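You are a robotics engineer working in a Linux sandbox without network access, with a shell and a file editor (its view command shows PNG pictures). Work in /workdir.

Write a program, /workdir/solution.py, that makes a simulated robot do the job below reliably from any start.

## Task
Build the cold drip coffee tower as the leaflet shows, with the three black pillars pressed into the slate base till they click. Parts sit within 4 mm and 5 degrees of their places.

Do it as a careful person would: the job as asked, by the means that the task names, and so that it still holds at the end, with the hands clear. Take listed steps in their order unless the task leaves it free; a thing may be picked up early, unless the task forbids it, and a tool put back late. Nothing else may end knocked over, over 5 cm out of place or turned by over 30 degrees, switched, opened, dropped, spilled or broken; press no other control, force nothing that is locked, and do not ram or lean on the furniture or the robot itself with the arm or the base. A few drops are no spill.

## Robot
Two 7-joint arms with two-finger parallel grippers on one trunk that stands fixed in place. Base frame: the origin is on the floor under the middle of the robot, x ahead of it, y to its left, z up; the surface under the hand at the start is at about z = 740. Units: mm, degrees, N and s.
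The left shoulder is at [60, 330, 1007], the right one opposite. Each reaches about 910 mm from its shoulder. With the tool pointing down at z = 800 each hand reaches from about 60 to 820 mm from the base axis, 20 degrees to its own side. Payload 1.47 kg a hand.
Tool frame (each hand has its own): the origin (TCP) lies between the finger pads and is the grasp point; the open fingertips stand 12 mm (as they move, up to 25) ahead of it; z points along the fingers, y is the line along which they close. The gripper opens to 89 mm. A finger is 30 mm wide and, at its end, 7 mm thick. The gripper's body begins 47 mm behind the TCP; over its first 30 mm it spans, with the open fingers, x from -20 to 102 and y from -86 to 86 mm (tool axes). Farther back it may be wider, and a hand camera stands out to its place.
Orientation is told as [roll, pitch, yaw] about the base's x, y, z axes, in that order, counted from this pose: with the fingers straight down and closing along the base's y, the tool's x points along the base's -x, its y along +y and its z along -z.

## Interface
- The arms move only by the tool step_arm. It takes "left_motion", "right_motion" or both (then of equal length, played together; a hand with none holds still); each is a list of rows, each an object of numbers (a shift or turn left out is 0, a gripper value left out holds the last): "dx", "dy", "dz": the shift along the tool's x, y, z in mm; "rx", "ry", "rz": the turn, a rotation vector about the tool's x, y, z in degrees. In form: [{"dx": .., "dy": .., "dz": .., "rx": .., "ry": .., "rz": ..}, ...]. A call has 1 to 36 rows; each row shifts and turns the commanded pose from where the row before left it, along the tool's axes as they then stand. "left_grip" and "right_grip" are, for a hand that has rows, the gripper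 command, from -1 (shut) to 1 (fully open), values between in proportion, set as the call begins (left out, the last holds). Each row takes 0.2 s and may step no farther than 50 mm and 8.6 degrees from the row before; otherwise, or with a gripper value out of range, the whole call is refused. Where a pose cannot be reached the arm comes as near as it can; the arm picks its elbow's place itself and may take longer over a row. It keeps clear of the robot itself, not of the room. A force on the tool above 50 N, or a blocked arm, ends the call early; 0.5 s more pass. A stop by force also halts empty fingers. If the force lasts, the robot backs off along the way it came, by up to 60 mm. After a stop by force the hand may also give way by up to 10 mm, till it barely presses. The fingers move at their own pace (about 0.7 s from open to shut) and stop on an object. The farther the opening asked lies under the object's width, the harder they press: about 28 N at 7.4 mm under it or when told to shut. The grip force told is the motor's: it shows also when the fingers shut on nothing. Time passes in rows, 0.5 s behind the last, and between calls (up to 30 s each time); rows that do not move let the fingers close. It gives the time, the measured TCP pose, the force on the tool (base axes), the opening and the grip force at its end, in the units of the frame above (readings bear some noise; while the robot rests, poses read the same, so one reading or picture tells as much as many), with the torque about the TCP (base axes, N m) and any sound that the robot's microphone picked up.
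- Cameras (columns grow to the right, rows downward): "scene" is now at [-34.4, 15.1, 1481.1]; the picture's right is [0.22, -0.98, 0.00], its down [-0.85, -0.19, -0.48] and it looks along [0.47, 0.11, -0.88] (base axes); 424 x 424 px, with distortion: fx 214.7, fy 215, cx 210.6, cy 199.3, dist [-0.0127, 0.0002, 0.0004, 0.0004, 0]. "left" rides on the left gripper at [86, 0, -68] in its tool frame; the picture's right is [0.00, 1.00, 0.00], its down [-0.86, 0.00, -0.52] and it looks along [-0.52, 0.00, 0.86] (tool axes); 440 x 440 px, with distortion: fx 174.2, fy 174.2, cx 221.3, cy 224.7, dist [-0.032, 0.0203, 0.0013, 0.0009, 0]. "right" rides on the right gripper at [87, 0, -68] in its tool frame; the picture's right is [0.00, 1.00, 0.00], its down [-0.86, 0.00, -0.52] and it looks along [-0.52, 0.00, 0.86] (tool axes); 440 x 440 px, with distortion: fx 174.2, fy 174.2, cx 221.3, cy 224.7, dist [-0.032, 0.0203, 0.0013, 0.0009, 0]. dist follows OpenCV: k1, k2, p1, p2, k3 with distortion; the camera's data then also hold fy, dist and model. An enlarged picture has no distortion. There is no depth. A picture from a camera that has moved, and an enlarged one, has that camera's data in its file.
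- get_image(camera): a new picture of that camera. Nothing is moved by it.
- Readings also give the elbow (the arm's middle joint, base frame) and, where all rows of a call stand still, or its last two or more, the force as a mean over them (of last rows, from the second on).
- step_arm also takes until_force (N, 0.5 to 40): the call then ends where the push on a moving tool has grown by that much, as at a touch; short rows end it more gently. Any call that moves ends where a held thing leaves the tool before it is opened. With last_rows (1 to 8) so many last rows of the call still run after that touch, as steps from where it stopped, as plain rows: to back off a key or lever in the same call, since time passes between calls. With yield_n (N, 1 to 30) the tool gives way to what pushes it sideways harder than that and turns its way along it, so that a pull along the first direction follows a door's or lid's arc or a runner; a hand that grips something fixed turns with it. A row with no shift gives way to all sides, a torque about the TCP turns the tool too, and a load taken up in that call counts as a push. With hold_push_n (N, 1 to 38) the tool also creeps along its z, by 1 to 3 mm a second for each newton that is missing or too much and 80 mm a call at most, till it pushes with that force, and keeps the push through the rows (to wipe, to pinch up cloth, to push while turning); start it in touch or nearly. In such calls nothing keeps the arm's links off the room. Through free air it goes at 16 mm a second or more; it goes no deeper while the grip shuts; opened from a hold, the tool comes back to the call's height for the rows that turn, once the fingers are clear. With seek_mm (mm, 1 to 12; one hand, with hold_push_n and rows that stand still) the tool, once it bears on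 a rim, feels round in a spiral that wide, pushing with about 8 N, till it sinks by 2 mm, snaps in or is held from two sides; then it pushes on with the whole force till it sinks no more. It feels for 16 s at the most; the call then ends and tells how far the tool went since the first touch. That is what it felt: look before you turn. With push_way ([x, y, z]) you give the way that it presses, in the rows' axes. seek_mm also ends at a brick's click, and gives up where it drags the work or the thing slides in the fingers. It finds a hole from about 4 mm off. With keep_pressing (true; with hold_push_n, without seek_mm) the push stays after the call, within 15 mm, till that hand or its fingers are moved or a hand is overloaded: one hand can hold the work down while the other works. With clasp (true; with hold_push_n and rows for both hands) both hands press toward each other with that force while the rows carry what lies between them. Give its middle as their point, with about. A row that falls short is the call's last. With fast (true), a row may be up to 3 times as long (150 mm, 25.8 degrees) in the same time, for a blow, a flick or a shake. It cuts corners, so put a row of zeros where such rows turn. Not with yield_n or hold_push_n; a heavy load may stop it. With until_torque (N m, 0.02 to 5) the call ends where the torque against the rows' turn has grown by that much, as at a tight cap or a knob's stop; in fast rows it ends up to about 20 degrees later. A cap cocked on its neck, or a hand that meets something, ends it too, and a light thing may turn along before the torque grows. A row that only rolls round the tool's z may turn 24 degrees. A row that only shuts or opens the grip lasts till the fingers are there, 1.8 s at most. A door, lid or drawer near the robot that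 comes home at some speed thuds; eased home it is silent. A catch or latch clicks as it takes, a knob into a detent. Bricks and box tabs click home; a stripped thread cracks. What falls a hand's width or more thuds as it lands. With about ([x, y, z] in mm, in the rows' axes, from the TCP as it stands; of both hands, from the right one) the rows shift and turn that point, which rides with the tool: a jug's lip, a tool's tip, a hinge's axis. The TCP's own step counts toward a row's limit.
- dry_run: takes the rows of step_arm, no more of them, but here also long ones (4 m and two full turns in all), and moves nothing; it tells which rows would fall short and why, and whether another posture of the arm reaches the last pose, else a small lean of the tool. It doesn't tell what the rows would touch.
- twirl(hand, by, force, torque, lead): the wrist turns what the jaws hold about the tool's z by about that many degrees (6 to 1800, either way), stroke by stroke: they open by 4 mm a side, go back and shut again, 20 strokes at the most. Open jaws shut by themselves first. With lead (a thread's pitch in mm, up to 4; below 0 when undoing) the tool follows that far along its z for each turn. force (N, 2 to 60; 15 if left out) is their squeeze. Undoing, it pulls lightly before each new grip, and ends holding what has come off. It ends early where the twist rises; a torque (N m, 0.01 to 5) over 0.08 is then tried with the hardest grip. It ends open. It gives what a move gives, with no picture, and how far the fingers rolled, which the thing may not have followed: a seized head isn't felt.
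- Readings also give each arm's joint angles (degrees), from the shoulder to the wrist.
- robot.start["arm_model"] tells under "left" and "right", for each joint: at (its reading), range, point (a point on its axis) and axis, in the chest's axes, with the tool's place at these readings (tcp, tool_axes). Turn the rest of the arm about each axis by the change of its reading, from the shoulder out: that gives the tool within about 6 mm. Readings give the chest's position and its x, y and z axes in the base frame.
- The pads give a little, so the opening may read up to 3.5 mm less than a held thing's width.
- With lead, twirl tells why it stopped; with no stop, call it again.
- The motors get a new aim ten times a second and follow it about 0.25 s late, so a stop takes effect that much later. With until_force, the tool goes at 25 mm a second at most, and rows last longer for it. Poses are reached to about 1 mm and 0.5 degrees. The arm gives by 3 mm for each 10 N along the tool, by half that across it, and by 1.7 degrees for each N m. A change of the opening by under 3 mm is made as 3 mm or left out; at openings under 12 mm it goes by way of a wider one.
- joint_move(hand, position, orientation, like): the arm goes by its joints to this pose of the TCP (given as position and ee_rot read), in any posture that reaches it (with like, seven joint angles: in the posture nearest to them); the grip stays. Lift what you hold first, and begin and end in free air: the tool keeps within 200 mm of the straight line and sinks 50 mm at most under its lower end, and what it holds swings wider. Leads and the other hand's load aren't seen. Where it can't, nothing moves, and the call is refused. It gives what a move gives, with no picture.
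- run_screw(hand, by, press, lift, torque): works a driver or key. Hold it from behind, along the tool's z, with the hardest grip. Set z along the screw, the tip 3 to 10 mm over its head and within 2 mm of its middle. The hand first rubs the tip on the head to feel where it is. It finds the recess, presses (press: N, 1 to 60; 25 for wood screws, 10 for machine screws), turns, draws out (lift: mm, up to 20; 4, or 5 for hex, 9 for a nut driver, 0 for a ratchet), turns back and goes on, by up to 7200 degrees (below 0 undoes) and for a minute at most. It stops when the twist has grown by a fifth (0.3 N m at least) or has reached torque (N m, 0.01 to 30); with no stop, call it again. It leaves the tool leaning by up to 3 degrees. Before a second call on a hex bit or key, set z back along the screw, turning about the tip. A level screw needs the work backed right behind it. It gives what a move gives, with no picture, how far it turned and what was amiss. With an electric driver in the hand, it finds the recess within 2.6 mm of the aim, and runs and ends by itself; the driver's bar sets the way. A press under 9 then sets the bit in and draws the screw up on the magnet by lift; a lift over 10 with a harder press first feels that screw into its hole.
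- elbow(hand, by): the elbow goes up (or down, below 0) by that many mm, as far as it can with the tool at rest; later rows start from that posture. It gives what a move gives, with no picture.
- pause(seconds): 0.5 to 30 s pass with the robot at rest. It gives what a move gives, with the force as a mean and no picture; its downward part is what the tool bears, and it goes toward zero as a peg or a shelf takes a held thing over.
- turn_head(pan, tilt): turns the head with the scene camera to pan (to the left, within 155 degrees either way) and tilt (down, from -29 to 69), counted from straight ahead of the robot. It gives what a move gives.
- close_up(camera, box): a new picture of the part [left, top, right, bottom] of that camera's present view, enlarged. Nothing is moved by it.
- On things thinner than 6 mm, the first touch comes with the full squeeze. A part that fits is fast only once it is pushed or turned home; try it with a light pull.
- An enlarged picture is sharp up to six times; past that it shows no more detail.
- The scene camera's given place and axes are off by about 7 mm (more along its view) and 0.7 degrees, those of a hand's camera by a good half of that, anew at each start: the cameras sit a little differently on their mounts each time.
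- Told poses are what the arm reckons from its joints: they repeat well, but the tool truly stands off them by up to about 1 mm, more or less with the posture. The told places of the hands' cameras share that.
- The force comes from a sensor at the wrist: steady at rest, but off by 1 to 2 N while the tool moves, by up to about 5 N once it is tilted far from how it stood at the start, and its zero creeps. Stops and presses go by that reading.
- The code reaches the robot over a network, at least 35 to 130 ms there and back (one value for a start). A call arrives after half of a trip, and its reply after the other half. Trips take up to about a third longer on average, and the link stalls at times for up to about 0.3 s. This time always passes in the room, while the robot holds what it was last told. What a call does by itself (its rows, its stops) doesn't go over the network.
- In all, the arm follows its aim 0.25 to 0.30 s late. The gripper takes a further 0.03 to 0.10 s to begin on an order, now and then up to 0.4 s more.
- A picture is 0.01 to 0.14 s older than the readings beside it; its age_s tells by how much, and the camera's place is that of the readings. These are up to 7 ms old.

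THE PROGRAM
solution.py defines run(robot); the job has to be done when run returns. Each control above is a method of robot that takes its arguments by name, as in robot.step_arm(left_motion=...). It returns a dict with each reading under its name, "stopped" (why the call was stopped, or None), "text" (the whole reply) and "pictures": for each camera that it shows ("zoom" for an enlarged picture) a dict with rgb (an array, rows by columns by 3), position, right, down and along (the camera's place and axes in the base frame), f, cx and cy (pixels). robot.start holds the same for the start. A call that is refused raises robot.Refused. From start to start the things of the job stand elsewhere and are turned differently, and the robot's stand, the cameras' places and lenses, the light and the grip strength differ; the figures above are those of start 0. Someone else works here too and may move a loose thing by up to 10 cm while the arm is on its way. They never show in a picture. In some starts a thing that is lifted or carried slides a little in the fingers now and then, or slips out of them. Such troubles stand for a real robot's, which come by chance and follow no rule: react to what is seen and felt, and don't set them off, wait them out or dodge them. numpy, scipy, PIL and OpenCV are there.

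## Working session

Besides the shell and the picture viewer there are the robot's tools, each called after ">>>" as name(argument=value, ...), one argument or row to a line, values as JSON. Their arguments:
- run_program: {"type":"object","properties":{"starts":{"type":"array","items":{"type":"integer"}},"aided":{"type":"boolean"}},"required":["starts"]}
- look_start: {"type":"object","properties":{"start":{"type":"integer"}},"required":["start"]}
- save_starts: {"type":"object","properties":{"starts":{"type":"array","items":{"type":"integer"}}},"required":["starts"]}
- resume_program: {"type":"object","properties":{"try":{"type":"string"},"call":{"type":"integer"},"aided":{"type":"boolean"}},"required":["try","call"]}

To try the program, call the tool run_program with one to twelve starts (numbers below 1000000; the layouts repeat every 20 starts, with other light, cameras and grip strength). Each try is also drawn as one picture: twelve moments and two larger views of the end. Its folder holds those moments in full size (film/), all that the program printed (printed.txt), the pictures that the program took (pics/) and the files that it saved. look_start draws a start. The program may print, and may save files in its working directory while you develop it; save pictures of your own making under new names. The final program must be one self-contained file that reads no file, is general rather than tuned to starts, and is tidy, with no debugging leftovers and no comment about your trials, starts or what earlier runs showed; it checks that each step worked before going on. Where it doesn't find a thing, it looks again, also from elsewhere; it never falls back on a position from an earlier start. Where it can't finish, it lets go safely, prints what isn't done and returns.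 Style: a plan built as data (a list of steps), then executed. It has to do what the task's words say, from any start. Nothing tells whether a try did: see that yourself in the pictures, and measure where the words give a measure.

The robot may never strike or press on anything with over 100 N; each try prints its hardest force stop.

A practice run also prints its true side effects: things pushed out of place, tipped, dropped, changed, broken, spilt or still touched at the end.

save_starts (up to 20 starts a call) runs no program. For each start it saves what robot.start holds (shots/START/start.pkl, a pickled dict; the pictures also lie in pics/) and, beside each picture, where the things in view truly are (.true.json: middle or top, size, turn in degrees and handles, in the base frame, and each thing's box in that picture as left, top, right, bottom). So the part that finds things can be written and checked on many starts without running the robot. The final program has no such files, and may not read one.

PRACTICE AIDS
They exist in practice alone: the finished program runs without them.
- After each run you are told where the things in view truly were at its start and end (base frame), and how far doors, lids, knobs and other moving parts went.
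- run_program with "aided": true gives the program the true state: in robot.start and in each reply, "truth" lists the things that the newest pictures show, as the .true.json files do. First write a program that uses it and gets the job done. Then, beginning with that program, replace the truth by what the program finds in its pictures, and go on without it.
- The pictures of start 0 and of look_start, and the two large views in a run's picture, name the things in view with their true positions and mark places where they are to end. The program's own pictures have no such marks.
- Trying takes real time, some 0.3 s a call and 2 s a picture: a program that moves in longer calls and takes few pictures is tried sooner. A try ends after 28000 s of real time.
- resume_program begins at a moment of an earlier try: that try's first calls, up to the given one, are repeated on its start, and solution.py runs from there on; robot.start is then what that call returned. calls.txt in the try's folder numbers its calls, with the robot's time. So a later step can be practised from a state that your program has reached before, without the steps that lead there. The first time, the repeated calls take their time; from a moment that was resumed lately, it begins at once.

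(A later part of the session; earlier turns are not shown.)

```bash
cd /workdir && ls -la . src tmp tools runs && cat src/a_head.py src/b_shapes.py
```

```text
.:
total 76
drwxr-xr-x  9 agent agent  4096 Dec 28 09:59 .
drwxr-xr-x 22 root  root   4096 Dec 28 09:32 ..
drwxr-xr-x  2 agent agent  4096 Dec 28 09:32 pics
drwxr-xr-x 28 agent agent  4096 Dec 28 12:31 runs
drwxr-xr-x 22 agent agent  4096 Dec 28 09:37 shots
-rw-r--r--  1 agent agent 36006 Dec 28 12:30 solution.py
drwxr-xr-x  2 agent agent  4096 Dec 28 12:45 src
drwxr-xr-x  3 agent agent  4096 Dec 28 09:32 start0
drwxr-xr-x  2 agent agent  4096 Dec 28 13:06 tmp
drwxr-xr-x  3 agent agent  4096 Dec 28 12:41 tools

runs:
total 112
drwxr-xr-x 28 agent agent 4096 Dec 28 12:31 .
drwxr-xr-x  9 agent agent 4096 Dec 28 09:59 ..
drwxr-xr-x  3 agent agent 4096 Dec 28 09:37 002_start1
drwxr-xr-x  4 agent agent 4096 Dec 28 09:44 003_start0
drwxr-xr-x  4 agent agent 4096 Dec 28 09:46 004_start0
drwxr-xr-x  4 agent agent 4096 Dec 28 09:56 005_start0
drwxr-xr-x  4 agent agent 4096 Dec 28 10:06 006_start0
drwxr-xr-x  4 agent agent 4096 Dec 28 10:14 007_start0
drwxr-xr-x  4 agent agent 4096 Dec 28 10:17 008_start1
drwxr-xr-x  4 agent agent 4096 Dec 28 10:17 008_start13
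drwxr-xr-x  4 agent agent 4096 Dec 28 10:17 008_start16
drwxr-xr-x  4 agent agent 4096 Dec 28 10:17 008_start17
drwxr-xr-x  4 agent agent 4096 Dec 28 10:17 008_start2
drwxr-xr-x  4 agent agent 4096 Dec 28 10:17 008_start6
drwxr-xr-x  4 agent agent 4096 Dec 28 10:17 008_start7
drwxr-xr-x  4 agent agent 4096 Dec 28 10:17 008_start9
drwxr-xr-x  4 agent agent 4096 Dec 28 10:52 009_start0
drwxr-xr-x  4 agent agent 4096 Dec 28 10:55 010_start0
drwxr-xr-x  4 agent agent 4096 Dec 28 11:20 011_start0
drwxr-xr-x  4 agent agent 4096 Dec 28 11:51 012_start109
drwxr-xr-x  4 agent agent 4096 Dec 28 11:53 012_start133
drwxr-xr-x  4 agent agent 4096 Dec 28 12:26 012_start156
drwxr-xr-x  4 agent agent 4096 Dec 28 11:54 012_start179
drwxr-xr-x  4 agent agent 4096 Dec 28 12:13 012_start21
drwxr-xr-x  4 agent agent 4096 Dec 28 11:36 012_start42
drwxr-xr-x  4 agent agent 4096 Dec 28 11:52 012_start66
drwxr-xr-x  4 agent agent 4096 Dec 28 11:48 012_start87
drwxr-xr-x  4 agent agent 4096 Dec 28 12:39 013_start0

src:
total 72
drwxr-xr-x 2 agent agent  4096 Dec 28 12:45 .
drwxr-xr-x 9 agent agent  4096 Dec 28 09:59 ..
-rw-r--r-- 1 agent agent  2669 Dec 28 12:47 a_head.py
-rw-r--r-- 1 agent agent 12364 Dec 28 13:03 b_shapes.py
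-rw-r--r-- 1 agent agent  7730 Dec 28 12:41 c_arm.py
-rw-r--r-- 1 agent agent  5412 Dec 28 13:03 d_view.py
-rw-r--r-- 1 agent agent  5462 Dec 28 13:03 e_fit.py
-rw-r--r-- 1 agent agent 13406 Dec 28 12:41 f_build.py
-rw-r--r-- 1 agent agent  1378 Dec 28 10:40 g_plan.py

tmp:
total 10196
drwxr-xr-x 2 agent agent    4096 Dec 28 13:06 .
drwxr-xr-x 9 agent agent    4096 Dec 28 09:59 ..
-rw-r--r-- 1 agent agent    5068 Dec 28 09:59 arm0.py
-rw-r--r-- 1 agent agent   14494 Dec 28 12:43 basefits.pkl
-rw-r--r-- 1 agent agent     457 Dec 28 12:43 cal_011_start0.pkl
-rw-r--r-- 1 agent agent     457 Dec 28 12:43 cal_012_start109.pkl
-rw-r--r-- 1 agent agent     457 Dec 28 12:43 cal_012_start133.pkl
-rw-r--r-- 1 agent agent     457 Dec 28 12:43 cal_012_start156.pkl
-rw-r--r-- 1 agent agent     457 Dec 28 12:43 cal_012_start179.pkl
-rw-r--r-- 1 agent agent     457 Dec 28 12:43 cal_012_start21.pkl
-rw-r--r-- 1 agent agent     457 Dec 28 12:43 cal_012_start42.pkl
-rw-r--r-- 1 agent agent     457 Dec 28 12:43 cal_012_start66.pkl
-rw-r--r-- 1 agent agent     457 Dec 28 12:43 cal_012_start87.pkl
-rw-r--r-- 1 agent agent    3328 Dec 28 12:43 dev_log.py
-rw-r--r-- 1 agent agent    3266 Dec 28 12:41 dev_oracle.py
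-rw-r--r-- 1 agent agent    1098 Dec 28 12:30 exp.py
-rw-r--r-- 1 agent agent 2424320 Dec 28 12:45 m.png
-rw-r--r-- 1 agent agent 2423535 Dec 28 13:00 m0.png
-rw-r--r-- 1 agent agent 2121006 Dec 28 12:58 m1.png
-rw-r--r-- 1 agent agent    1959 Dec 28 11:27 m1.txt
-rw-r--r-- 1 agent agent 3267801 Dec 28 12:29 m2.png
-rw-r--r-- 1 agent agent    1959 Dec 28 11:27 m2.txt
-rw-r--r-- 1 agent agent       0 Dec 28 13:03 o0.txt
-rw-r--r-- 1 agent agent       0 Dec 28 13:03 o1.txt
-rw-r--r-- 1 agent agent   33335 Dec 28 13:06 s0.pkl
-rw-r--r-- 1 agent agent   25218 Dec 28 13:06 s1.pkl
-rw-r--r-- 1 agent agent     349 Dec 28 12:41 t1.py
-rw-r--r-- 1 agent agent    2112 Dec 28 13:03 t10.py
-rw-r--r-- 1 agent agent     614 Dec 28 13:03 t10b.py
-rw-r--r-- 1 agent agent     955 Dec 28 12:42 t2.py
-rw-r--r-- 1 agent agent    1953 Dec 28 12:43 t3.py
-rw-r--r-- 1 agent agent    1018 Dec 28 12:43 t4.py
-rw-r--r-- 1 agent agent    2594 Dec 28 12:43 t5.py
-rw-r--r-- 1 agent agent    1412 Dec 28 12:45 t6.py
-rw-r--r-- 1 agent agent    1717 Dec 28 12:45 t7.py
-rw-r--r-- 1 agent agent    1346 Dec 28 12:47 t8.py
-rw-r--r-- 1 agent agent    1674 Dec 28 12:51 t9.py

tools:
total 48
drwxr-xr-x 3 agent agent 4096 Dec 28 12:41 .
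drwxr-xr-x 9 agent agent 4096 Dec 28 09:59 ..
drwxr-xr-x 2 agent agent 4096 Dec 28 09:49 __pycache__
-rwxr-xr-x 1 agent agent   89 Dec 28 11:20 brief.sh
-rw-r--r-- 1 agent agent  282 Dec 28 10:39 build.py
-rw-r--r-- 1 agent agent 2642 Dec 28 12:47 data.py
-rw-r--r-- 1 agent agent 2707 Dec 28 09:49 devlib.py
-rw-r--r-- 1 agent agent  550 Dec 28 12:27 events.py
-rw-r--r-- 1 agent agent 3576 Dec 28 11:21 mock.py
-rw-r--r-- 1 agent agent  628 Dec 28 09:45 mont.py
-rw-r--r-- 1 agent agent 1516 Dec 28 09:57 rect.py
-rw-r--r-- 1 agent agent  703 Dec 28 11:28 shots.py
"""Builds the cold drip coffee tower with two arms. Lengths are in mm, angles in degrees, forces in N."""
from dataclasses import dataclass
from functools import cached_property, lru_cache
from itertools import product

import cv2
import numpy as np
from scipy.ndimage import map_coordinates
from scipy.optimize import least_squares
from scipy.spatial.transform import Rotation


class Failure(Exception):
    """Something did not work out; the step it belongs to may be tried again."""


# ---------------------------------------------------------------- poses (4 x 4 matrices)

def shift(x=0.0, y=0.0, z=0.0):
    pose = np.eye(4)
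    pose[:3, 3] = x, y, z
    return pose


def turn(x=0.0, y=0.0, z=0.0):
    """The pose that turns by a rotation vector."""
    pose = np.eye(4)
    pose[:3, :3] = Rotation.from_rotvec([x, y, z], degrees=True).as_matrix()
    return pose


def displacements(changes):
    """A pose for each row of three shifts and a rotation vector."""
    poses = np.tile(np.eye(4), (len(changes), 1, 1))
    poses[:, :3, 3], poses[:, :3, :3] = changes[:, :3], Rotation.from_rotvec(changes[:, 3:], degrees=True).as_matrix()
    return poses


def inverse(pose):
    return np.linalg.inv(pose)


def apply(pose, points):
    """The points as one pose, or each of a stack of poses, carries them."""
    points = np.asarray(points, float)
    origin = pose[..., :3, 3] if points.ndim == 1 else pose[..., None, :3, 3]
    return points @ np.swapaxes(pose[..., :3, :3], -1, -2) + origin


def rotation_vector(pose):
    return Rotation.from_matrix(pose[..., :3, :3]).as_rotvec(degrees=True)


def length(vectors):
    return np.linalg.norm(vectors, axis=-1)


def unit(vectors):
    return vectors / np.maximum(length(vectors)[..., None], 1e-9)


def distance(a, b):
    return float(length(a[:3, 3] - b[:3, 3]))


def bearing(vectors):
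    return np.degrees(np.arctan2(vectors[..., 1], vectors[..., 0]))


def wrapped(angle):
    return (angle + 180) % 360 - 180


def tilt(pose):
    return np.degrees(np.arccos(np.clip(pose[..., 2, 2], -1, 1)))


def upright(pose):
    """The pose with its place and yaw, but without its tilt."""
    return shift(*pose[:3, 3]) @ turn(z=bearing(pose[:3, 0]))


def blend(a, b, share):
    """The pose at a share of the straight way from a to b."""
    pose = a @ turn(*rotation_vector(inverse(a) @ b) * share)
    pose[:3, 3] = a[:3, 3] + (b[:3, 3] - a[:3, 3]) * share
    return pose


FINGERS_DOWN = turn(y=180)


def tool_turn(heading, lean):
    """Fingers down with the camera on the side of the heading, then leant so that they point that way."""
    return turn(z=heading + 180) @ turn(y=lean) @ FINGERS_DOWN
# ---------------------------------------------------------------- what the things are like

TABLE = 740.0


@dataclass(frozen=True)
class Solid:
    """An upright prism with round corners; without straight sides it is a cylinder."""
    low: float
    high: float
    radius: float
    colour: str = ""
    straight: tuple = (0.0, 0.0)
    centre: tuple = (0.0, 0.0)
    bevel: float = 0.0

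    def side_distance(self, points):
        """How far the points lie outside of the outline, seen from above."""
        over = np.abs(points[..., :2] - self.centre) - self.straight
        return length(np.maximum(over, 0)) + np.minimum(over.max(-1), 0) - self.radius

    def outline(self, z, density, inset=0.0):
        """Evenly spaced points all round at a height, with the outline's direction at each."""
        angles = np.linspace(0, 2 * np.pi, 1441)
        outward = np.stack([np.cos(angles + 1e-6), np.sin(angles + 1e-6)], 1)
        ring = self.centre + np.sign(outward) * self.straight + (self.radius - inset) * outward
        along = np.r_[0, np.cumsum(length(np.diff(ring, axis=0)))]
        count = int(density * np.sqrt(along[-1]))
        at = (np.arange(count) + 0.5) / count * along[-1]
        points, ahead = (np.stack([np.interp(s, along, ring[:, 0]), np.interp(s, along, ring[:, 1]),
                                   np.full(count, float(z))], 1) for s in (at, at + 0.01))
        return points, unit(ahead - points)

    def hides(self, points, eye):
        """Which of the points it hides from the eye."""
        middle = np.array([*self.centre, (self.low + self.high - self.bevel) / 2])
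        half = np.array([*np.add(self.straight, self.radius), (self.high - self.bevel - self.low) / 2]) - 0.2
        start, ray = points - middle, eye - points + 1e-9
        one, other = (-half - start) / ray, (half - start) / ray
        enters = np.maximum(np.minimum(one, other).max(-1), 0)
        leaves = np.minimum(np.maximum(one, other).min(-1), 1)
        nearest = np.clip(-(start * ray)[..., :2].sum(-1) / (ray * ray)[..., :2].sum(-1), enters, leaves)
        return (enters < leaves) & (self.side_distance(points + nearest[..., None] * ray) < -0.15)


def block(x, y, z, colour="", radius=0.0):
    """The solid that spans three ranges."""
    return Solid(*z, radius, colour, ((x[1] - x[0]) / 2 - radius, (y[1] - y[0]) / 2 - radius),
                 (sum(x) / 2, sum(y) / 2))


def circle(z, radius, centre=(0.0, 0.0)):
    return Solid(z, z, radius, centre=centre)


@dataclass(frozen=True)
class Kind:
    """A kind of thing. `marks` are outlines that show on it besides the edges of its solids."""
    name: str
    solids: tuple
    marks: tuple = ()
    width: float = 0.0
    grip: tuple = (0.0, 0.0, 0.0)
    room: float = 24.0
    foot: float = 0.0

    @cached_property
    def round(self):
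        return not any(any(solid.straight) for solid in self.solids)

    @cached_property
    def height(self):
        return max(solid.high for solid in self.solids)

    @cached_property
    def radius(self):
        return max(solid.radius + length(np.abs(solid.centre) + solid.straight) for solid in self.solids)

    @cached_property
    def skin(self):
        """Points on its surface."""
        return np.vstack([solid.outline(z, 1.8)[0] for solid in self.solids
                          for z in np.linspace(solid.low, solid.high, 2 + int(solid.high - solid.low) // 20)])

    @cached_property
    def edges(self):
        """Points on its edges, with the edge's direction at each."""
        outlines = [(mark, mark.high, 0) for mark in self.marks]
        for solid in self.solids:
            outlines += [(solid, solid.low, 0), (solid, solid.high - solid.bevel, 0)]
            outlines += [(solid, solid.high, solid.bevel)] * (solid.bevel > 0)
        return [np.vstack(each) for each in zip(*(solid.outline(z, 3.5, inset) for solid, z, inset in outlines))]

    @cached_property
    def paint(self):
        """Points on each coloured solid, with their colour."""
        return [(solid.colour, solid.outline(solid.high - solid.bevel if solid.radius > 12 or not self.round else z, 0.6, 2)[0])
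                for solid in self.solids if solid.colour in COLOURS
                for z in np.arange(solid.high - 2, solid.low, -20)]

    def contours(self, eyes, every):
        """For each place of an eye: points on the edges and flanks, their directions, and which of them face it."""
        points, directions = (np.tile(each, (len(eyes), 1, 1)) for each in self.edges)
        for solid in self.solids:
            heights = np.arange(solid.low + 1.5, solid.high - solid.bevel - 1, 3.0)
            if self.round and len(heights) > 2:
                aside = np.arccos(np.minimum(solid.radius / length(eyes[:, :2]), 1))
                angles = np.radians(bearing(eyes))[:, None] + aside[:, None] * np.repeat([1, -1], len(heights))
                flanks = np.stack(np.broadcast_arrays(solid.radius * np.cos(angles), solid.radius * np.sin(angles),
                                                      np.tile(heights, 2)), -1)
                points = np.hstack([points, flanks])
                directions = np.hstack([directions, np.broadcast_to([0.0, 0.0, 1.0], flanks.shape)])
        return points[:, ::every], directions[:, ::every], ~self.hides(points[:, ::every], eyes[:, None])

    def hides(self, points, eye):
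        hidden = np.zeros(points.shape[:-1], bool)
        for solid in self.solids:
            if solid.colour not in CLEAR:
                hidden |= solid.hides(points, eye)
        return hidden


# The logarithms of red / green, blue / green and green, and how much each of them may vary.
COLOURS = {
    "bamboo": ((0.16, -0.34, 5.1), (0.09, 0.11, 0.4)),
    "black": ((0.15, -0.30, 2.9), (0.30, 0.40, 0.6)),
    "blue": ((-0.28, 0.14, 4.3), (0.18, 0.20, 0.6)),
    "brass": ((0.36, -0.80, 4.5), (0.18, 0.28, 0.8)),
    "grounds": ((0.28, -0.16, 3.5), (0.14, 0.16, 0.4)),
    "slate": ((-0.03, 0.07, 4.2), (0.09, 0.10, 0.6)),
    "teal": ((-0.20, -0.17, 4.3), (0.25, 0.18, 0.7)),
    "walnut": ((0.38, -0.25, 4.2), (0.12, 0.15, 0.6)),
    "white": ((0.02, -0.03, 5.3), (0.09, 0.10, 0.5)),
}
CLEAR = ("glass", "teal", "blue")
PILLAR_SPOTS = ((-62.0, -22.0), (62.0, -22.0), (0.0, 56.0))

BASE = Kind("slate base", (block((-85, 85), (-65, 80), (0, 24), "slate", 4), Solid(24, 30, 34, "brass")),
            (circle(30, 31), block((-30.2, 30.2), (-57.3, -45.2), (24, 24.3)), *(circle(24, 5.3, spot) for spot in PILLAR_SPOTS)))
DECK = Kind("walnut deck", (block((-77, 77), (-40, 71), (0, 10), "walnut", 10),),
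            (circle(10, 20.7), *(circle(10, 5.8, spot) for spot in PILLAR_SPOTS)),
            width=50, grip=(0, 46, 1), room=16)
BLACK_PILLAR = Kind("black pillar", (Solid(0, 12, 5, "brass"), Solid(12, 107, 9, "black", bevel=0.8),
                                     Solid(107, 130, 5, "brass", bevel=2)), width=18, grip=(0, 0, 72))
BRASS_PILLAR = Kind("brass pillar", (Solid(0, 85, 9, "brass", bevel=0.8), Solid(85, 99, 5, "brass", bevel=2)),
                    width=18, grip=(0, 0, 52))
BEAKER = Kind("glass beaker", (Solid(0, 61.5, 29, "glass"), Solid(61.5, 67.5, 29.5, "teal")),
              (circle(4, 27), circle(68, 27), *(circle(z, 29.2) for z in (21, 34, 47))), width=58, grip=(0, 0, 44), room=20)
CUP = Kind("grounds cup", (Solid(0, 22, 20, "grounds"), Solid(22, 27, 27, "brass"), Solid(27, 67, 24, "glass"),
                           Solid(27, 50, 21.4, "grounds")), (circle(67, 22),), width=48, grip=(0, 0, 44), room=20)
SCREEN = Kind("drip screen", (Solid(0, 3, 20.5, "white"), Solid(3, 26, 6, "white", bevel=2)), width=12, grip=(0, 0, 16))
TANK = Kind("water tank", (Solid(0, 14, 5, "brass"), Solid(14, 34, 20, "blue"), Solid(34, 96, 30, "blue")),
            (circle(37.5, 27.6), circle(96, 28)), width=60, grip=(0, 0, 70), room=20, foot=25)
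LID = Kind("tank lid", (Solid(0, 7, 27, "walnut"), Solid(7, 13, 30, "walnut", bevel=2), Solid(13, 31, 8, "brass", bevel=3)),
           width=16, grip=(0, 0, 17))

BOARD = block((-160, 160), (-125, 125), (0, 8), "bamboo", 12)
PEG_BOARD = Kind("bamboo peg board", (BOARD, block((-24, 150), (-118, -50), (8, 46), "bamboo")))
RACK_BOARD = Kind("bamboo rack board", (BOARD,))
LEAFLET = Kind("leaflet", tuple(block((15 * n, 400), (-500, 500), (0, 30 * n + 30)) for n in range(9)))
TABLE_TOP = Kind("table", (block((0, 2000), (-2000, 2000), (-30, 0)),))


@dataclass(eq=False)
class Thing:
    kind: Kind
    pose: np.ndarray

    def point(self, z):
        return apply(self.pose, (0, 0, z))

    def shadows(self):
        """Upright prisms that cover the thing from above, each with the pose of its frame."""
        for solid in self.kind.solids:
            if any(solid.straight):
                top = apply(self.pose, solid.outline(solid.high, 1)[0])[:, 2].max()
                frame = upright(self.pose)
                yield frame, Solid(0, top - frame[2, 3], solid.radius, "", solid.straight, solid.centre)
            else:
                a, b = self.point(solid.low), self.point(solid.high)
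                top = abs(b - a)[2] / 2 + solid.radius * length(self.pose[:2, 2])
                yield (shift(*(a + b) / 2) @ turn(z=bearing(b - a)),
                       Solid(0, top, solid.radius, "", (length((b - a)[:2]) / 2, 0)))


def gaps(points, things, within):
    """For each prism near the points: how far they are beside it, and how far above it."""
    flat = points.reshape(-1, 3)
    low, high = flat.min(0), flat.max(0)
    for thing in things:
        for frame, solid in thing.shadows():
            if solid.side_distance(apply(inverse(frame), (low + high) / 2)) < length((high - low)[:2]) / 2 + within:
                local = apply(inverse(frame), flat).reshape(points.shape)
                yield solid.side_distance(local), local[..., 2] - solid.high


def clearance(points, things, most=100.0):
    """The least room round each set of points as it comes straight down to where it is."""
    least = np.full(len(points), most)
    for beside, above in gaps(points, things, most):
        least = np.minimum(least, np.maximum(beside, above).min(-1))
    return least


def lift_needed(points, things, margin):
    """How far each set of points has to rise to pass over the things."""
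    lift = np.zeros(len(points))
    for beside, above in gaps(points, things, margin):
        lift = np.maximum(lift, np.where(beside < margin, margin - above, 0).max(-1))
    return lift


# ---------------------------------------------------------------- what the hand is like

def fingertip(opening):
    """How far the fingertips stand ahead of the TCP."""
    return float(np.sqrt(55 ** 2 - max(opening / 2 - 9, 0) ** 2) - 30)


@lru_cache
def hand_blocks(opening):
    tip, inner = fingertip(opening), opening / 2
    finger = [((-15, 15), (inner, inner + 7), (tip - 42, tip)),
              ((-8, 8), (inner, inner + 13), (tip - 45, tip - 9)),
              ((-16, 16), (inner, inner + 24), (tip - 58, tip - 34)),
              ((-16, 16), (inner, inner + 48), (tip - 90, tip - 56))]
    mirrored = [(x, (-y[1], -y[0]), z) for x, y, z in finger]
    body = [((-22, 22), (-48, 48), (-80, -47)), ((-37, 37), (-52, 52), (-150, -75)),
            ((-58, -30), (-20, 20), (-120, -80)), ((-48, 48), (-48, 48), (-200, -140))]
    camera = [((30, 104), (-25, 25), (-110, -52))]
    return tuple(block(*spans) for spans in finger + mirrored + body + camera)


@lru_cache
def hand_skin(opening):
    """Points on the hand's edges and front faces, in the tool's frame."""
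    points = []
    for solid in hand_blocks(opening):
        spacing = 7 if solid.high > -25 else 14
        spans = [(c - s, c + s) for c, s in zip(solid.centre, solid.straight)] + [(solid.low, solid.high)]
        grid = np.array(list(product(*(np.linspace(a, b, 2 + int((b - a) / spacing)) for a, b in spans))))
        on_face = np.isclose(grid[..., None], spans).any(-1)
        points.append(grid[(on_face.sum(1) > 1) | np.isclose(grid[:, 2], solid.high)])
    return np.vstack(points)


def grasp_pose(kind, spin, lean):
    """The tool's pose in a part's frame. A leaning hand takes the part near its fingers' lower corner."""
    toward_corner = max(0.0, 15 - 4 / np.sin(np.radians(max(abs(lean), 1)))) * np.sign(lean)
    return shift(*kind.grip) @ tool_turn(spin, lean) @ shift(toward_corner, 0, -fingertip(kind.width))
```

```bash
cd /workdir && cat src/c_arm.py src/d_view.py src/e_fit.py
```

```text
# ---------------------------------------------------------------- an arm

class Arm:
    """One arm: its readings, a model of its joints, and its moves. `aim` is the pose that it was last told."""

    def __init__(self, robot, side):
        self.robot, self.side = robot, side
        model, chest = robot.start["arm_model"][side], np.array(robot.start["chest position"])
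        self.model_joints, self.limits = np.array(model["at"]), np.array(model["range"])
        self.pivots, self.axes = np.array(model["point"]) + chest, unit(np.array(model["axis"]))
        self.model_pose = shift(*(model["tcp"] + chest))
        self.model_pose[:3, :3] = Rotation.from_matrix(np.transpose(model["tool_axes"])).as_matrix()
        self.shoulder = self.pivots[0]
        self.read(robot.start)
        self.aim = self.pose
        self.load = self.hold = None

    def read(self, reply):
        def value(name):
            return np.array(reply[f"{self.side}_{name}"], float)

        self.pose = shift(*value("position"))
        self.pose[:3, :3] = Rotation.from_euler("xyz", value("ee_rot"), degrees=True).as_matrix() @ FINGERS_DOWN[:3, :3]
        self.joints, self.opening = value("joint angles"), float(value("opening"))
        self.force, self.torque = value("ft_force"), value("wrist_torque")
        return reply

    def forward(self, joints):
        """The tool's poses, and the joints' pivots and axes, for a stack of joint angles."""
        carried = np.tile(np.eye(4), (len(joints), 1, 1))
        pivots, axes = [], []
        for pivot, axis, angles in zip(self.pivots, self.axes, (joints - self.model_joints).T):
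            pivots.append(apply(carried, pivot))
            axes.append(carried[:, :3, :3] @ axis)
            carried[:, :3, :3] = carried[:, :3, :3] @ Rotation.from_rotvec(np.outer(angles, axis), True).as_matrix()
            carried[:, :3, 3] = pivots[-1] - carried[:, :3, :3] @ pivot
        return carried @ self.model_pose, np.stack(pivots, 1), np.stack(axes, 1)

    def postures(self, poses):
        """Joint angles with the elbow up for a stack of poses, the joints' pivots, and how awkward each posture is."""
        joints = np.tile([0.0, 20, 0, 90, 0, 90, 0], (len(poses), 1))
        joints[:, 0] = bearing(poses[:, :3, 3] - self.shoulder) * self.axes[0, 2]
        joints[:, 6] = self.twist(poses) * -np.sign(self.axes[6] @ self.model_pose[:3, 2])
        free = [0, 1, 3, 4, 5, 6]
        for _ in range(25):
            reached, pivots, axes = self.forward(joints)
            error = np.hstack([(poses[:, :3, 3] - reached[:, :3, 3]) / 300,
                               np.radians(rotation_vector(poses @ inverse(reached)))])
            effect = np.concatenate([np.cross(axes, reached[:, None, :3, 3] - pivots) / 300, axes], 2)[:, free]
            change = np.linalg.solve(effect @ effect.swapaxes(1, 2) + 1e-3 * np.eye(6), effect @ error[..., None])
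            joints[:, free] += np.clip(np.degrees(change[..., 0]), -15, 15)
        spare = np.minimum(joints - self.limits[:, 0], self.limits[:, 1] - joints).min(1)
        stretch = length(pivots[:, 5] - self.shoulder)
        strain = (np.maximum(stretch - 590, 0) / 20) ** 2 + (np.maximum(40 - spare, 0) / 15) ** 2
        strain += (np.maximum(40 - joints[:, 5], 0) / 12) ** 2 + (joints[:, 4] / 45) ** 2
        strain[(length(error) > 0.003) | (spare < 2) | (stretch > 640)] = np.inf
        return joints, pivots, strain

    def twist(self, poses):
        """How far the camera's side of the hand is turned from pointing away from the shoulder."""
        return wrapped(bearing(poses[..., :3, 0]) - bearing(poses[..., :3, 3] - self.shoulder))

    def straight_way(self, goal):
        """Poses from the aim to the goal; the hand turns the way round that its last joint allows."""
        start = self.aim
        outward = bearing(np.array([start, goal])[:, :3, 3] - self.shoulder)
        yaw = self.twist(goal) - self.twist(start) + outward[1] - outward[0]
        unturned = shift(*goal[:3, 3]) @ turn(z=-yaw) @ shift(*-goal[:3, 3]) @ goal
        way = []
        for share in np.linspace(0, 1, 2 + int(distance(start, goal) / 15 + abs(yaw) / 6)):
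            pose = blend(start, unturned, share)
            pose[:3, :3] = turn(z=yaw * share)[:3, :3] @ pose[:3, :3]
            way.append(pose)
        return np.array(way)

    def rows(self, poses, pace):
        """Rows from the aim through the poses, none longer than the pace."""
        poses = [self.aim, *poses]
        rows_to = np.cumsum([0] + [max(distance(a, b) / pace, length(rotation_vector(inverse(a) @ b)) / min(pace, 8), 1e-6)
                                   for a, b in zip(poses, poses[1:])])
        places = np.interp(np.linspace(0, rows_to[-1], int(rows_to[-1]) + 2), rows_to, np.arange(len(poses)))
        legs = np.minimum(places.astype(int), len(poses) - 2)
        way = [blend(poses[leg], poses[leg + 1], place - leg) for leg, place in zip(legs, places)]
        steps = [inverse(a) @ b for a, b in zip(way, way[1:])]
        return [dict(zip(("dx", "dy", "dz", "rx", "ry", "rz"), map(float, (*step[:3, 3], *rotation_vector(step)))))
                for step in steps]

    def move(self, *poses, pace=30.0, **options):
        """Goes through the poses. The reply tells whether the move was stopped."""
        rows = self.rows(poses, pace) + [{"dz": 0.0}]
        for part in np.array_split(rows, -(-len(rows) // 36)):
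            reply = self.read(self.robot.step_arm(**{f"{self.side}_motion": list(part)}, **options))
            if reply["stopped"] or "out of reach" in reply["text"]:
                self.aim = self.pose
                return reply
        self.aim = poses[-1]
        return reply

    def go(self, *poses, pace=30.0, **options):
        """A move through free air."""
        reply = self.move(*poses, pace=pace, **options)
        if reply["stopped"] or distance(self.pose, poses[-1]) > 6:
            raise Failure(f"the {self.side} arm did not get through ({reply['stopped'] or 'out of reach'})")

    def correction(self, wanted, gain=1.0):
        """The aim that makes up for how far the tool stands off the wanted pose."""
        return self.aim @ blend(np.eye(4), inverse(self.pose) @ wanted, gain)

    def settle(self, wanted, point):
        """Brings a point that rides with the tool over its wanted place, as nearly as the arm's coarse steps allow."""
        for _ in range(3):
            error = (apply(wanted, point) - apply(self.pose, point))[:2]
            if length(error) < 0.6:
                return
            self.move(shift(*0.8 * error) @ self.aim, pace=4)

    def feel(self):
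        """The force and the torque on the tool at rest."""
        self.read(self.robot.pause(seconds=1))
        return np.array([self.force, 1000 * self.torque])

    def grip(self, opening):
        command = float(np.clip(opening / 44.5 - 1, -1, 1))
        self.read(self.robot.step_arm(**{f"{self.side}_motion": [{"dz": 0.0}], f"{self.side}_grip": command}))

    def swing_to(self, pose):
        """Goes by the joints to the elbow-up posture of a pose in free air."""
        turned = Rotation.from_matrix((pose @ FINGERS_DOWN)[:3, :3]).as_euler("xyz", degrees=True)
        self.read(self.robot.joint_move(hand=self.side, position=pose[:3, 3].tolist(), orientation=turned.tolist(),
                                        like=self.postures(pose[None])[0][0].tolist()))
        self.aim = pose

    def skin(self, opening=None):
        """Points on the hand and on what it holds, in the tool's frame."""
        points = hand_skin(round(self.opening if opening is None else opening))
        return np.vstack([points, apply(self.hold, self.load.kind.skin)]) if self.load else points
# ---------------------------------------------------------------- pictures

def camera_pose(picture):
    """The camera's told pose: x to the right of the picture, y down it, z along the view."""
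    pose = shift(*picture["position"])
    axes = np.transpose([picture["right"], picture["down"], picture["along"]])
    pose[:3, :3] = Rotation.from_matrix(axes).as_matrix()
    return pose


class Camera:
    """A hand's camera. `error` is how it truly sits against where it is told to be."""

    def __init__(self, robot, arm):
        self.robot, self.arm = robot, arm
        self.lens = robot.start["pictures"][arm.side]
        self.mount = inverse(arm.pose) @ camera_pose(self.lens)
        self.error = np.eye(4)

    def look(self, points):
        """An enlarged picture that holds the points."""
        local = apply(inverse(self.arm.pose @ self.mount @ self.error), points)
        pixels = local[:, :2] / np.maximum(local[:, 2:], 20) * self.lens["f"] + (self.lens["cx"], self.lens["cy"])
        size = len(self.lens["rgb"])
        pixels = np.clip(pixels, 0, size)
        half = float(np.clip(np.ptp(pixels, axis=0).max() / 2 + 8, size / 10, size / 2))
        u, v = np.clip((pixels.min(0) + pixels.max(0)) / 2, half, size - half).tolist()
        reply = self.robot.close_up(camera=self.arm.side, box=[u - half, v - half, u + half, v + half])
        return View(self, reply["pictures"]["zoom"])


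class View:
    """A picture with all that is needed to say where a point shows in it. Pixels are complex: column + row * i."""

    def __init__(self, camera, picture):
        self.camera, self.told = camera, camera_pose(picture)
        self.focal, self.centre = picture["f"], complex(picture["cx"], picture["cy"])
        self.rgb = np.asarray(picture["rgb"], np.float32)
        self.hand = Thing(Kind("hand", hand_blocks(round(camera.arm.opening))[:-1]), self.told @ inverse(camera.mount))
        self.edges = self.find_edges()
        self.maps = {}

    @property
    def pose(self):
        return self.told @ self.camera.error

    def project(self, points):
        local = apply(inverse(self.pose), points)
        return (local[..., 0] + 1j * local[..., 1]) / np.maximum(local[..., 2], 1) * self.focal + self.centre

    def find_edges(self):
        """On the crest of each edge, the square of its normal; it fades for edges that are soft or lost in the grain."""
        smooth = cv2.GaussianBlur(self.rgb, (0, 0), 1.0)
        slopes = cv2.Sobel(smooth, cv2.CV_32F, 1, 0) + 1j * cv2.Sobel(smooth, cv2.CV_32F, 0, 1)
        squares = (slopes ** 2).sum(2)
        strength, normals = np.sqrt(np.abs(squares)), np.exp(0.5j * np.angle(squares))
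        rows, columns = np.indices(strength.shape)
        beside = [map_coordinates(strength, [rows + way * normals.imag, columns + way * normals.real], order=1)
                  for way in (-1, 1, -2.5, 2.5)]
        sharpness = np.maximum(strength - np.minimum(*beside[2:]), 0) * (strength >= np.maximum(*beside[:2]))
        grain = 3 * np.percentile(strength, 35) + 1
        return (normals ** 2 * sharpness ** 2 / (sharpness ** 2 + grain ** 2)).astype(np.complex64)

    def pixels_for(self, millimetres, poses):
        return round(millimetres * self.focal / length(poses[:, :3, 3] - self.pose[:3, 3]).mean())

    def edge_match(self, pixels, normals, spread):
        """From -1 to 1: whether there is an edge with that normal within about `spread` pixels."""
        if spread not in self.maps:
            real, imaginary = (cv2.GaussianBlur(part, (0, 0), spread) for part in (self.edges.real, self.edges.imag))
            self.maps[spread] = (real + 1j * imaginary) * 2.5 * spread
        found = map_coordinates(self.maps[spread], [pixels.imag, pixels.real], order=1)
        return np.clip((found / normals ** 2).real, -1, 1)

    def colour_match(self, pixels, colour, spread):
        """From 0 to 1: whether the colour shows within `spread` pixels."""
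        if (colour, spread) not in self.maps:
            red, green, blue = np.log(cv2.GaussianBlur(self.rgb, (0, 0), 0.8) + 4).transpose(2, 0, 1)
            usual, variation = COLOURS[colour]
            likeness = np.exp(-length((np.dstack([red - green, blue - green, green]) - usual) / variation) ** 2 / 2)
            self.maps[colour, spread] = cv2.dilate(likeness, np.ones((2 * spread + 1,) * 2))
        return map_coordinates(self.maps[colour, spread], [pixels.imag, pixels.real], order=0)

    def contours(self, kind, poses, every=1):
        """Where a kind's contours would show for each pose: points, pixels, normals, and which face the camera."""
        points, directions, facing = kind.contours(apply(inverse(poses), self.pose[:3, 3]), every)
        points, ahead = apply(poses, points), apply(poses, points + 0.1 * directions)
        pixels = self.project(points)
        return points, pixels, 1j * np.exp(1j * np.angle(self.project(ahead) - pixels)), facing

    def in_sight(self, points, others):
        """Which points lie in the picture, and not behind the hand or the other things."""
        pixels = self.project(points)
        free = (np.minimum(pixels.real, pixels.imag) > 3) & (np.maximum(pixels.real, pixels.imag) < len(self.rgb) - 4)
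        for other in [self.hand, *others]:
            back = inverse(other.pose)
            free &= ~other.kind.hides(apply(back, points), apply(back, self.pose[:3, 3]))
        return free
# ---------------------------------------------------------------- finding a shape in pictures

@dataclass
class Match:
    """A pose, the share of its contours in sight that the pictures bear out, and how many points are in sight."""
    pose: np.ndarray
    share: float
    seen: int


@dataclass
class Search:
    """Looks for a kind near guessed poses. `slack` holds a guess's likely errors: three shifts and three turns,
    along and about the axes of `pivot`, which is a pose in the thing's own frame."""
    kind: Kind
    views: list
    slack: tuple
    others: list = ()
    pivot: np.ndarray = None

    def __post_init__(self):
        self.slack = np.array(self.slack, float)
        if self.pivot is None:
            self.pivot = shift(z=self.kind.height / 2)

    def varied(self, guesses, amounts):
        return guesses @ self.pivot @ displacements(amounts * self.slack) @ inverse(self.pivot)

    def colour_scores(self, poses, tolerance):
        return np.mean([view.colour_match(view.project(apply(poses, points)), colour, view.pixels_for(tolerance, poses) + 1).mean(1)
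                        for view in self.views for colour, points in self.kind.paint], 0)

    def edge_scores(self, poses, tolerance, masks):
        found, expected, every = 0, 0, 3 if tolerance > 1 else 1
        for view, mask in zip(self.views, masks):
            _, pixels, normals, facing = view.contours(self.kind, poses, every)
            shown = facing & mask[:, ::every]
            matches = view.edge_match(pixels, normals, max(1, view.pixels_for(tolerance, poses)))
            found, expected = found + (matches * shown).sum(1), expected + shown.sum(1)
        return found / (expected + 1)

    def run(self, *guesses):
        """Splits the ranges of error ever finer, following only the likeliest poses, and fits the best one."""
        guesses = np.array(guesses)
        masks = [view.in_sight(view.contours(self.kind, guesses[:1])[0], self.others) | (len(guesses) > 1) for view in self.views]
        skin = apply(inverse(self.pivot), self.kind.skin)
        levers = [np.radians(length(np.cross(axis, skin)).max()) for axis in np.eye(3)]
        reach = self.slack * (1, 1, 1, *levers)
        amounts, ranges = np.zeros((len(guesses), 6)), np.full(6, 2.0)
        while True:
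            tolerance = (ranges * reach).max()
            if len(amounts) > 2500:
                best = np.argsort(-self.colour_scores(self.varied(guesses, amounts), tolerance))[:2500]
                guesses, amounts = guesses[best], amounts[best]
            if len(amounts) > 150 or tolerance < 0.7:
                poses = self.varied(guesses, amounts)
                scores = self.edge_scores(poses, 0.7 * tolerance, masks) + 0.3 * self.colour_scores(poses, tolerance)
                best = np.argsort(0.004 * length(amounts) ** 2 - scores)[:150]
                guesses, amounts = guesses[best], amounts[best]
            if tolerance < 0.7:
                return self.fit(guesses[0], amounts[0])
            widest = (ranges * reach).argmax()
            ranges[widest] /= 3
            steps = np.outer([-2, 0, 2], np.eye(6)[widest] * ranges)
            guesses, amounts = np.repeat(guesses, 3, 0), (amounts[:, None] + steps).reshape(-1, 6)

    def fit(self, guess, amounts):
        """Draws the contours onto the nearest edges, by weighted least squares."""
        steps = np.linspace(-2, 2, 33)
        for window in np.geomspace(1.0, 0.3, 6):
            pose = self.varied(guess, amounts[None])
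            frame = pose[0] @ self.pivot
            information, pull, matched = np.eye(6), -amounts, []
            for view in self.views:
                points, pixels, normals, facing = view.contours(self.kind, pose)
                shown = facing & view.in_sight(points, self.others)
                points, pixels, normals = points[shown], pixels[shown], normals[shown]
                scale = view.focal / apply(inverse(view.pose), points)[:, 2]
                offsets = np.outer(np.maximum(window * scale, 1.2), steps)
                matches = view.edge_match(pixels[:, None] + offsets * normals[:, None], normals[:, None], 0.8)
                matches = np.maximum(matches, 0) * np.exp(-steps ** 2 / 2)
                misses = offsets[np.arange(len(points)), matches.argmax(1)] / scale
                across = np.stack([((view.project(points + axis) - pixels) / normals).real / scale
                                   for axis in frame[:3, :3].T], 1)
                effects = np.hstack([across, np.radians(np.cross(apply(inverse(frame), points), across))]) * self.slack
                weighted = effects.T * matches.max(1) ** 2
                information, pull = information + weighted @ effects, pull + weighted @ misses
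                matched.extend(matches.max(1))
            amounts = amounts + np.linalg.solve(information, pull)
        return Match(self.varied(guess, amounts[None])[0], sum(matched) / (len(matched) + 5), len(matched))


def grid(centre, spans, step):
    """Poses that cover a rectangle round a pose, in that pose's plane."""
    along, across = (np.arange(-span, span + step, step) for span in spans)
    return centre @ displacements(np.array([(x, y, 0, 0, 0, 0) for x in along for y in across]))


def turned(poses, angles):
    """Each of the poses, turned about its upright axis by each of the angles."""
    return (poses[:, None] @ np.array([turn(z=angle) for angle in angles])).reshape(-1, 4, 4)
```

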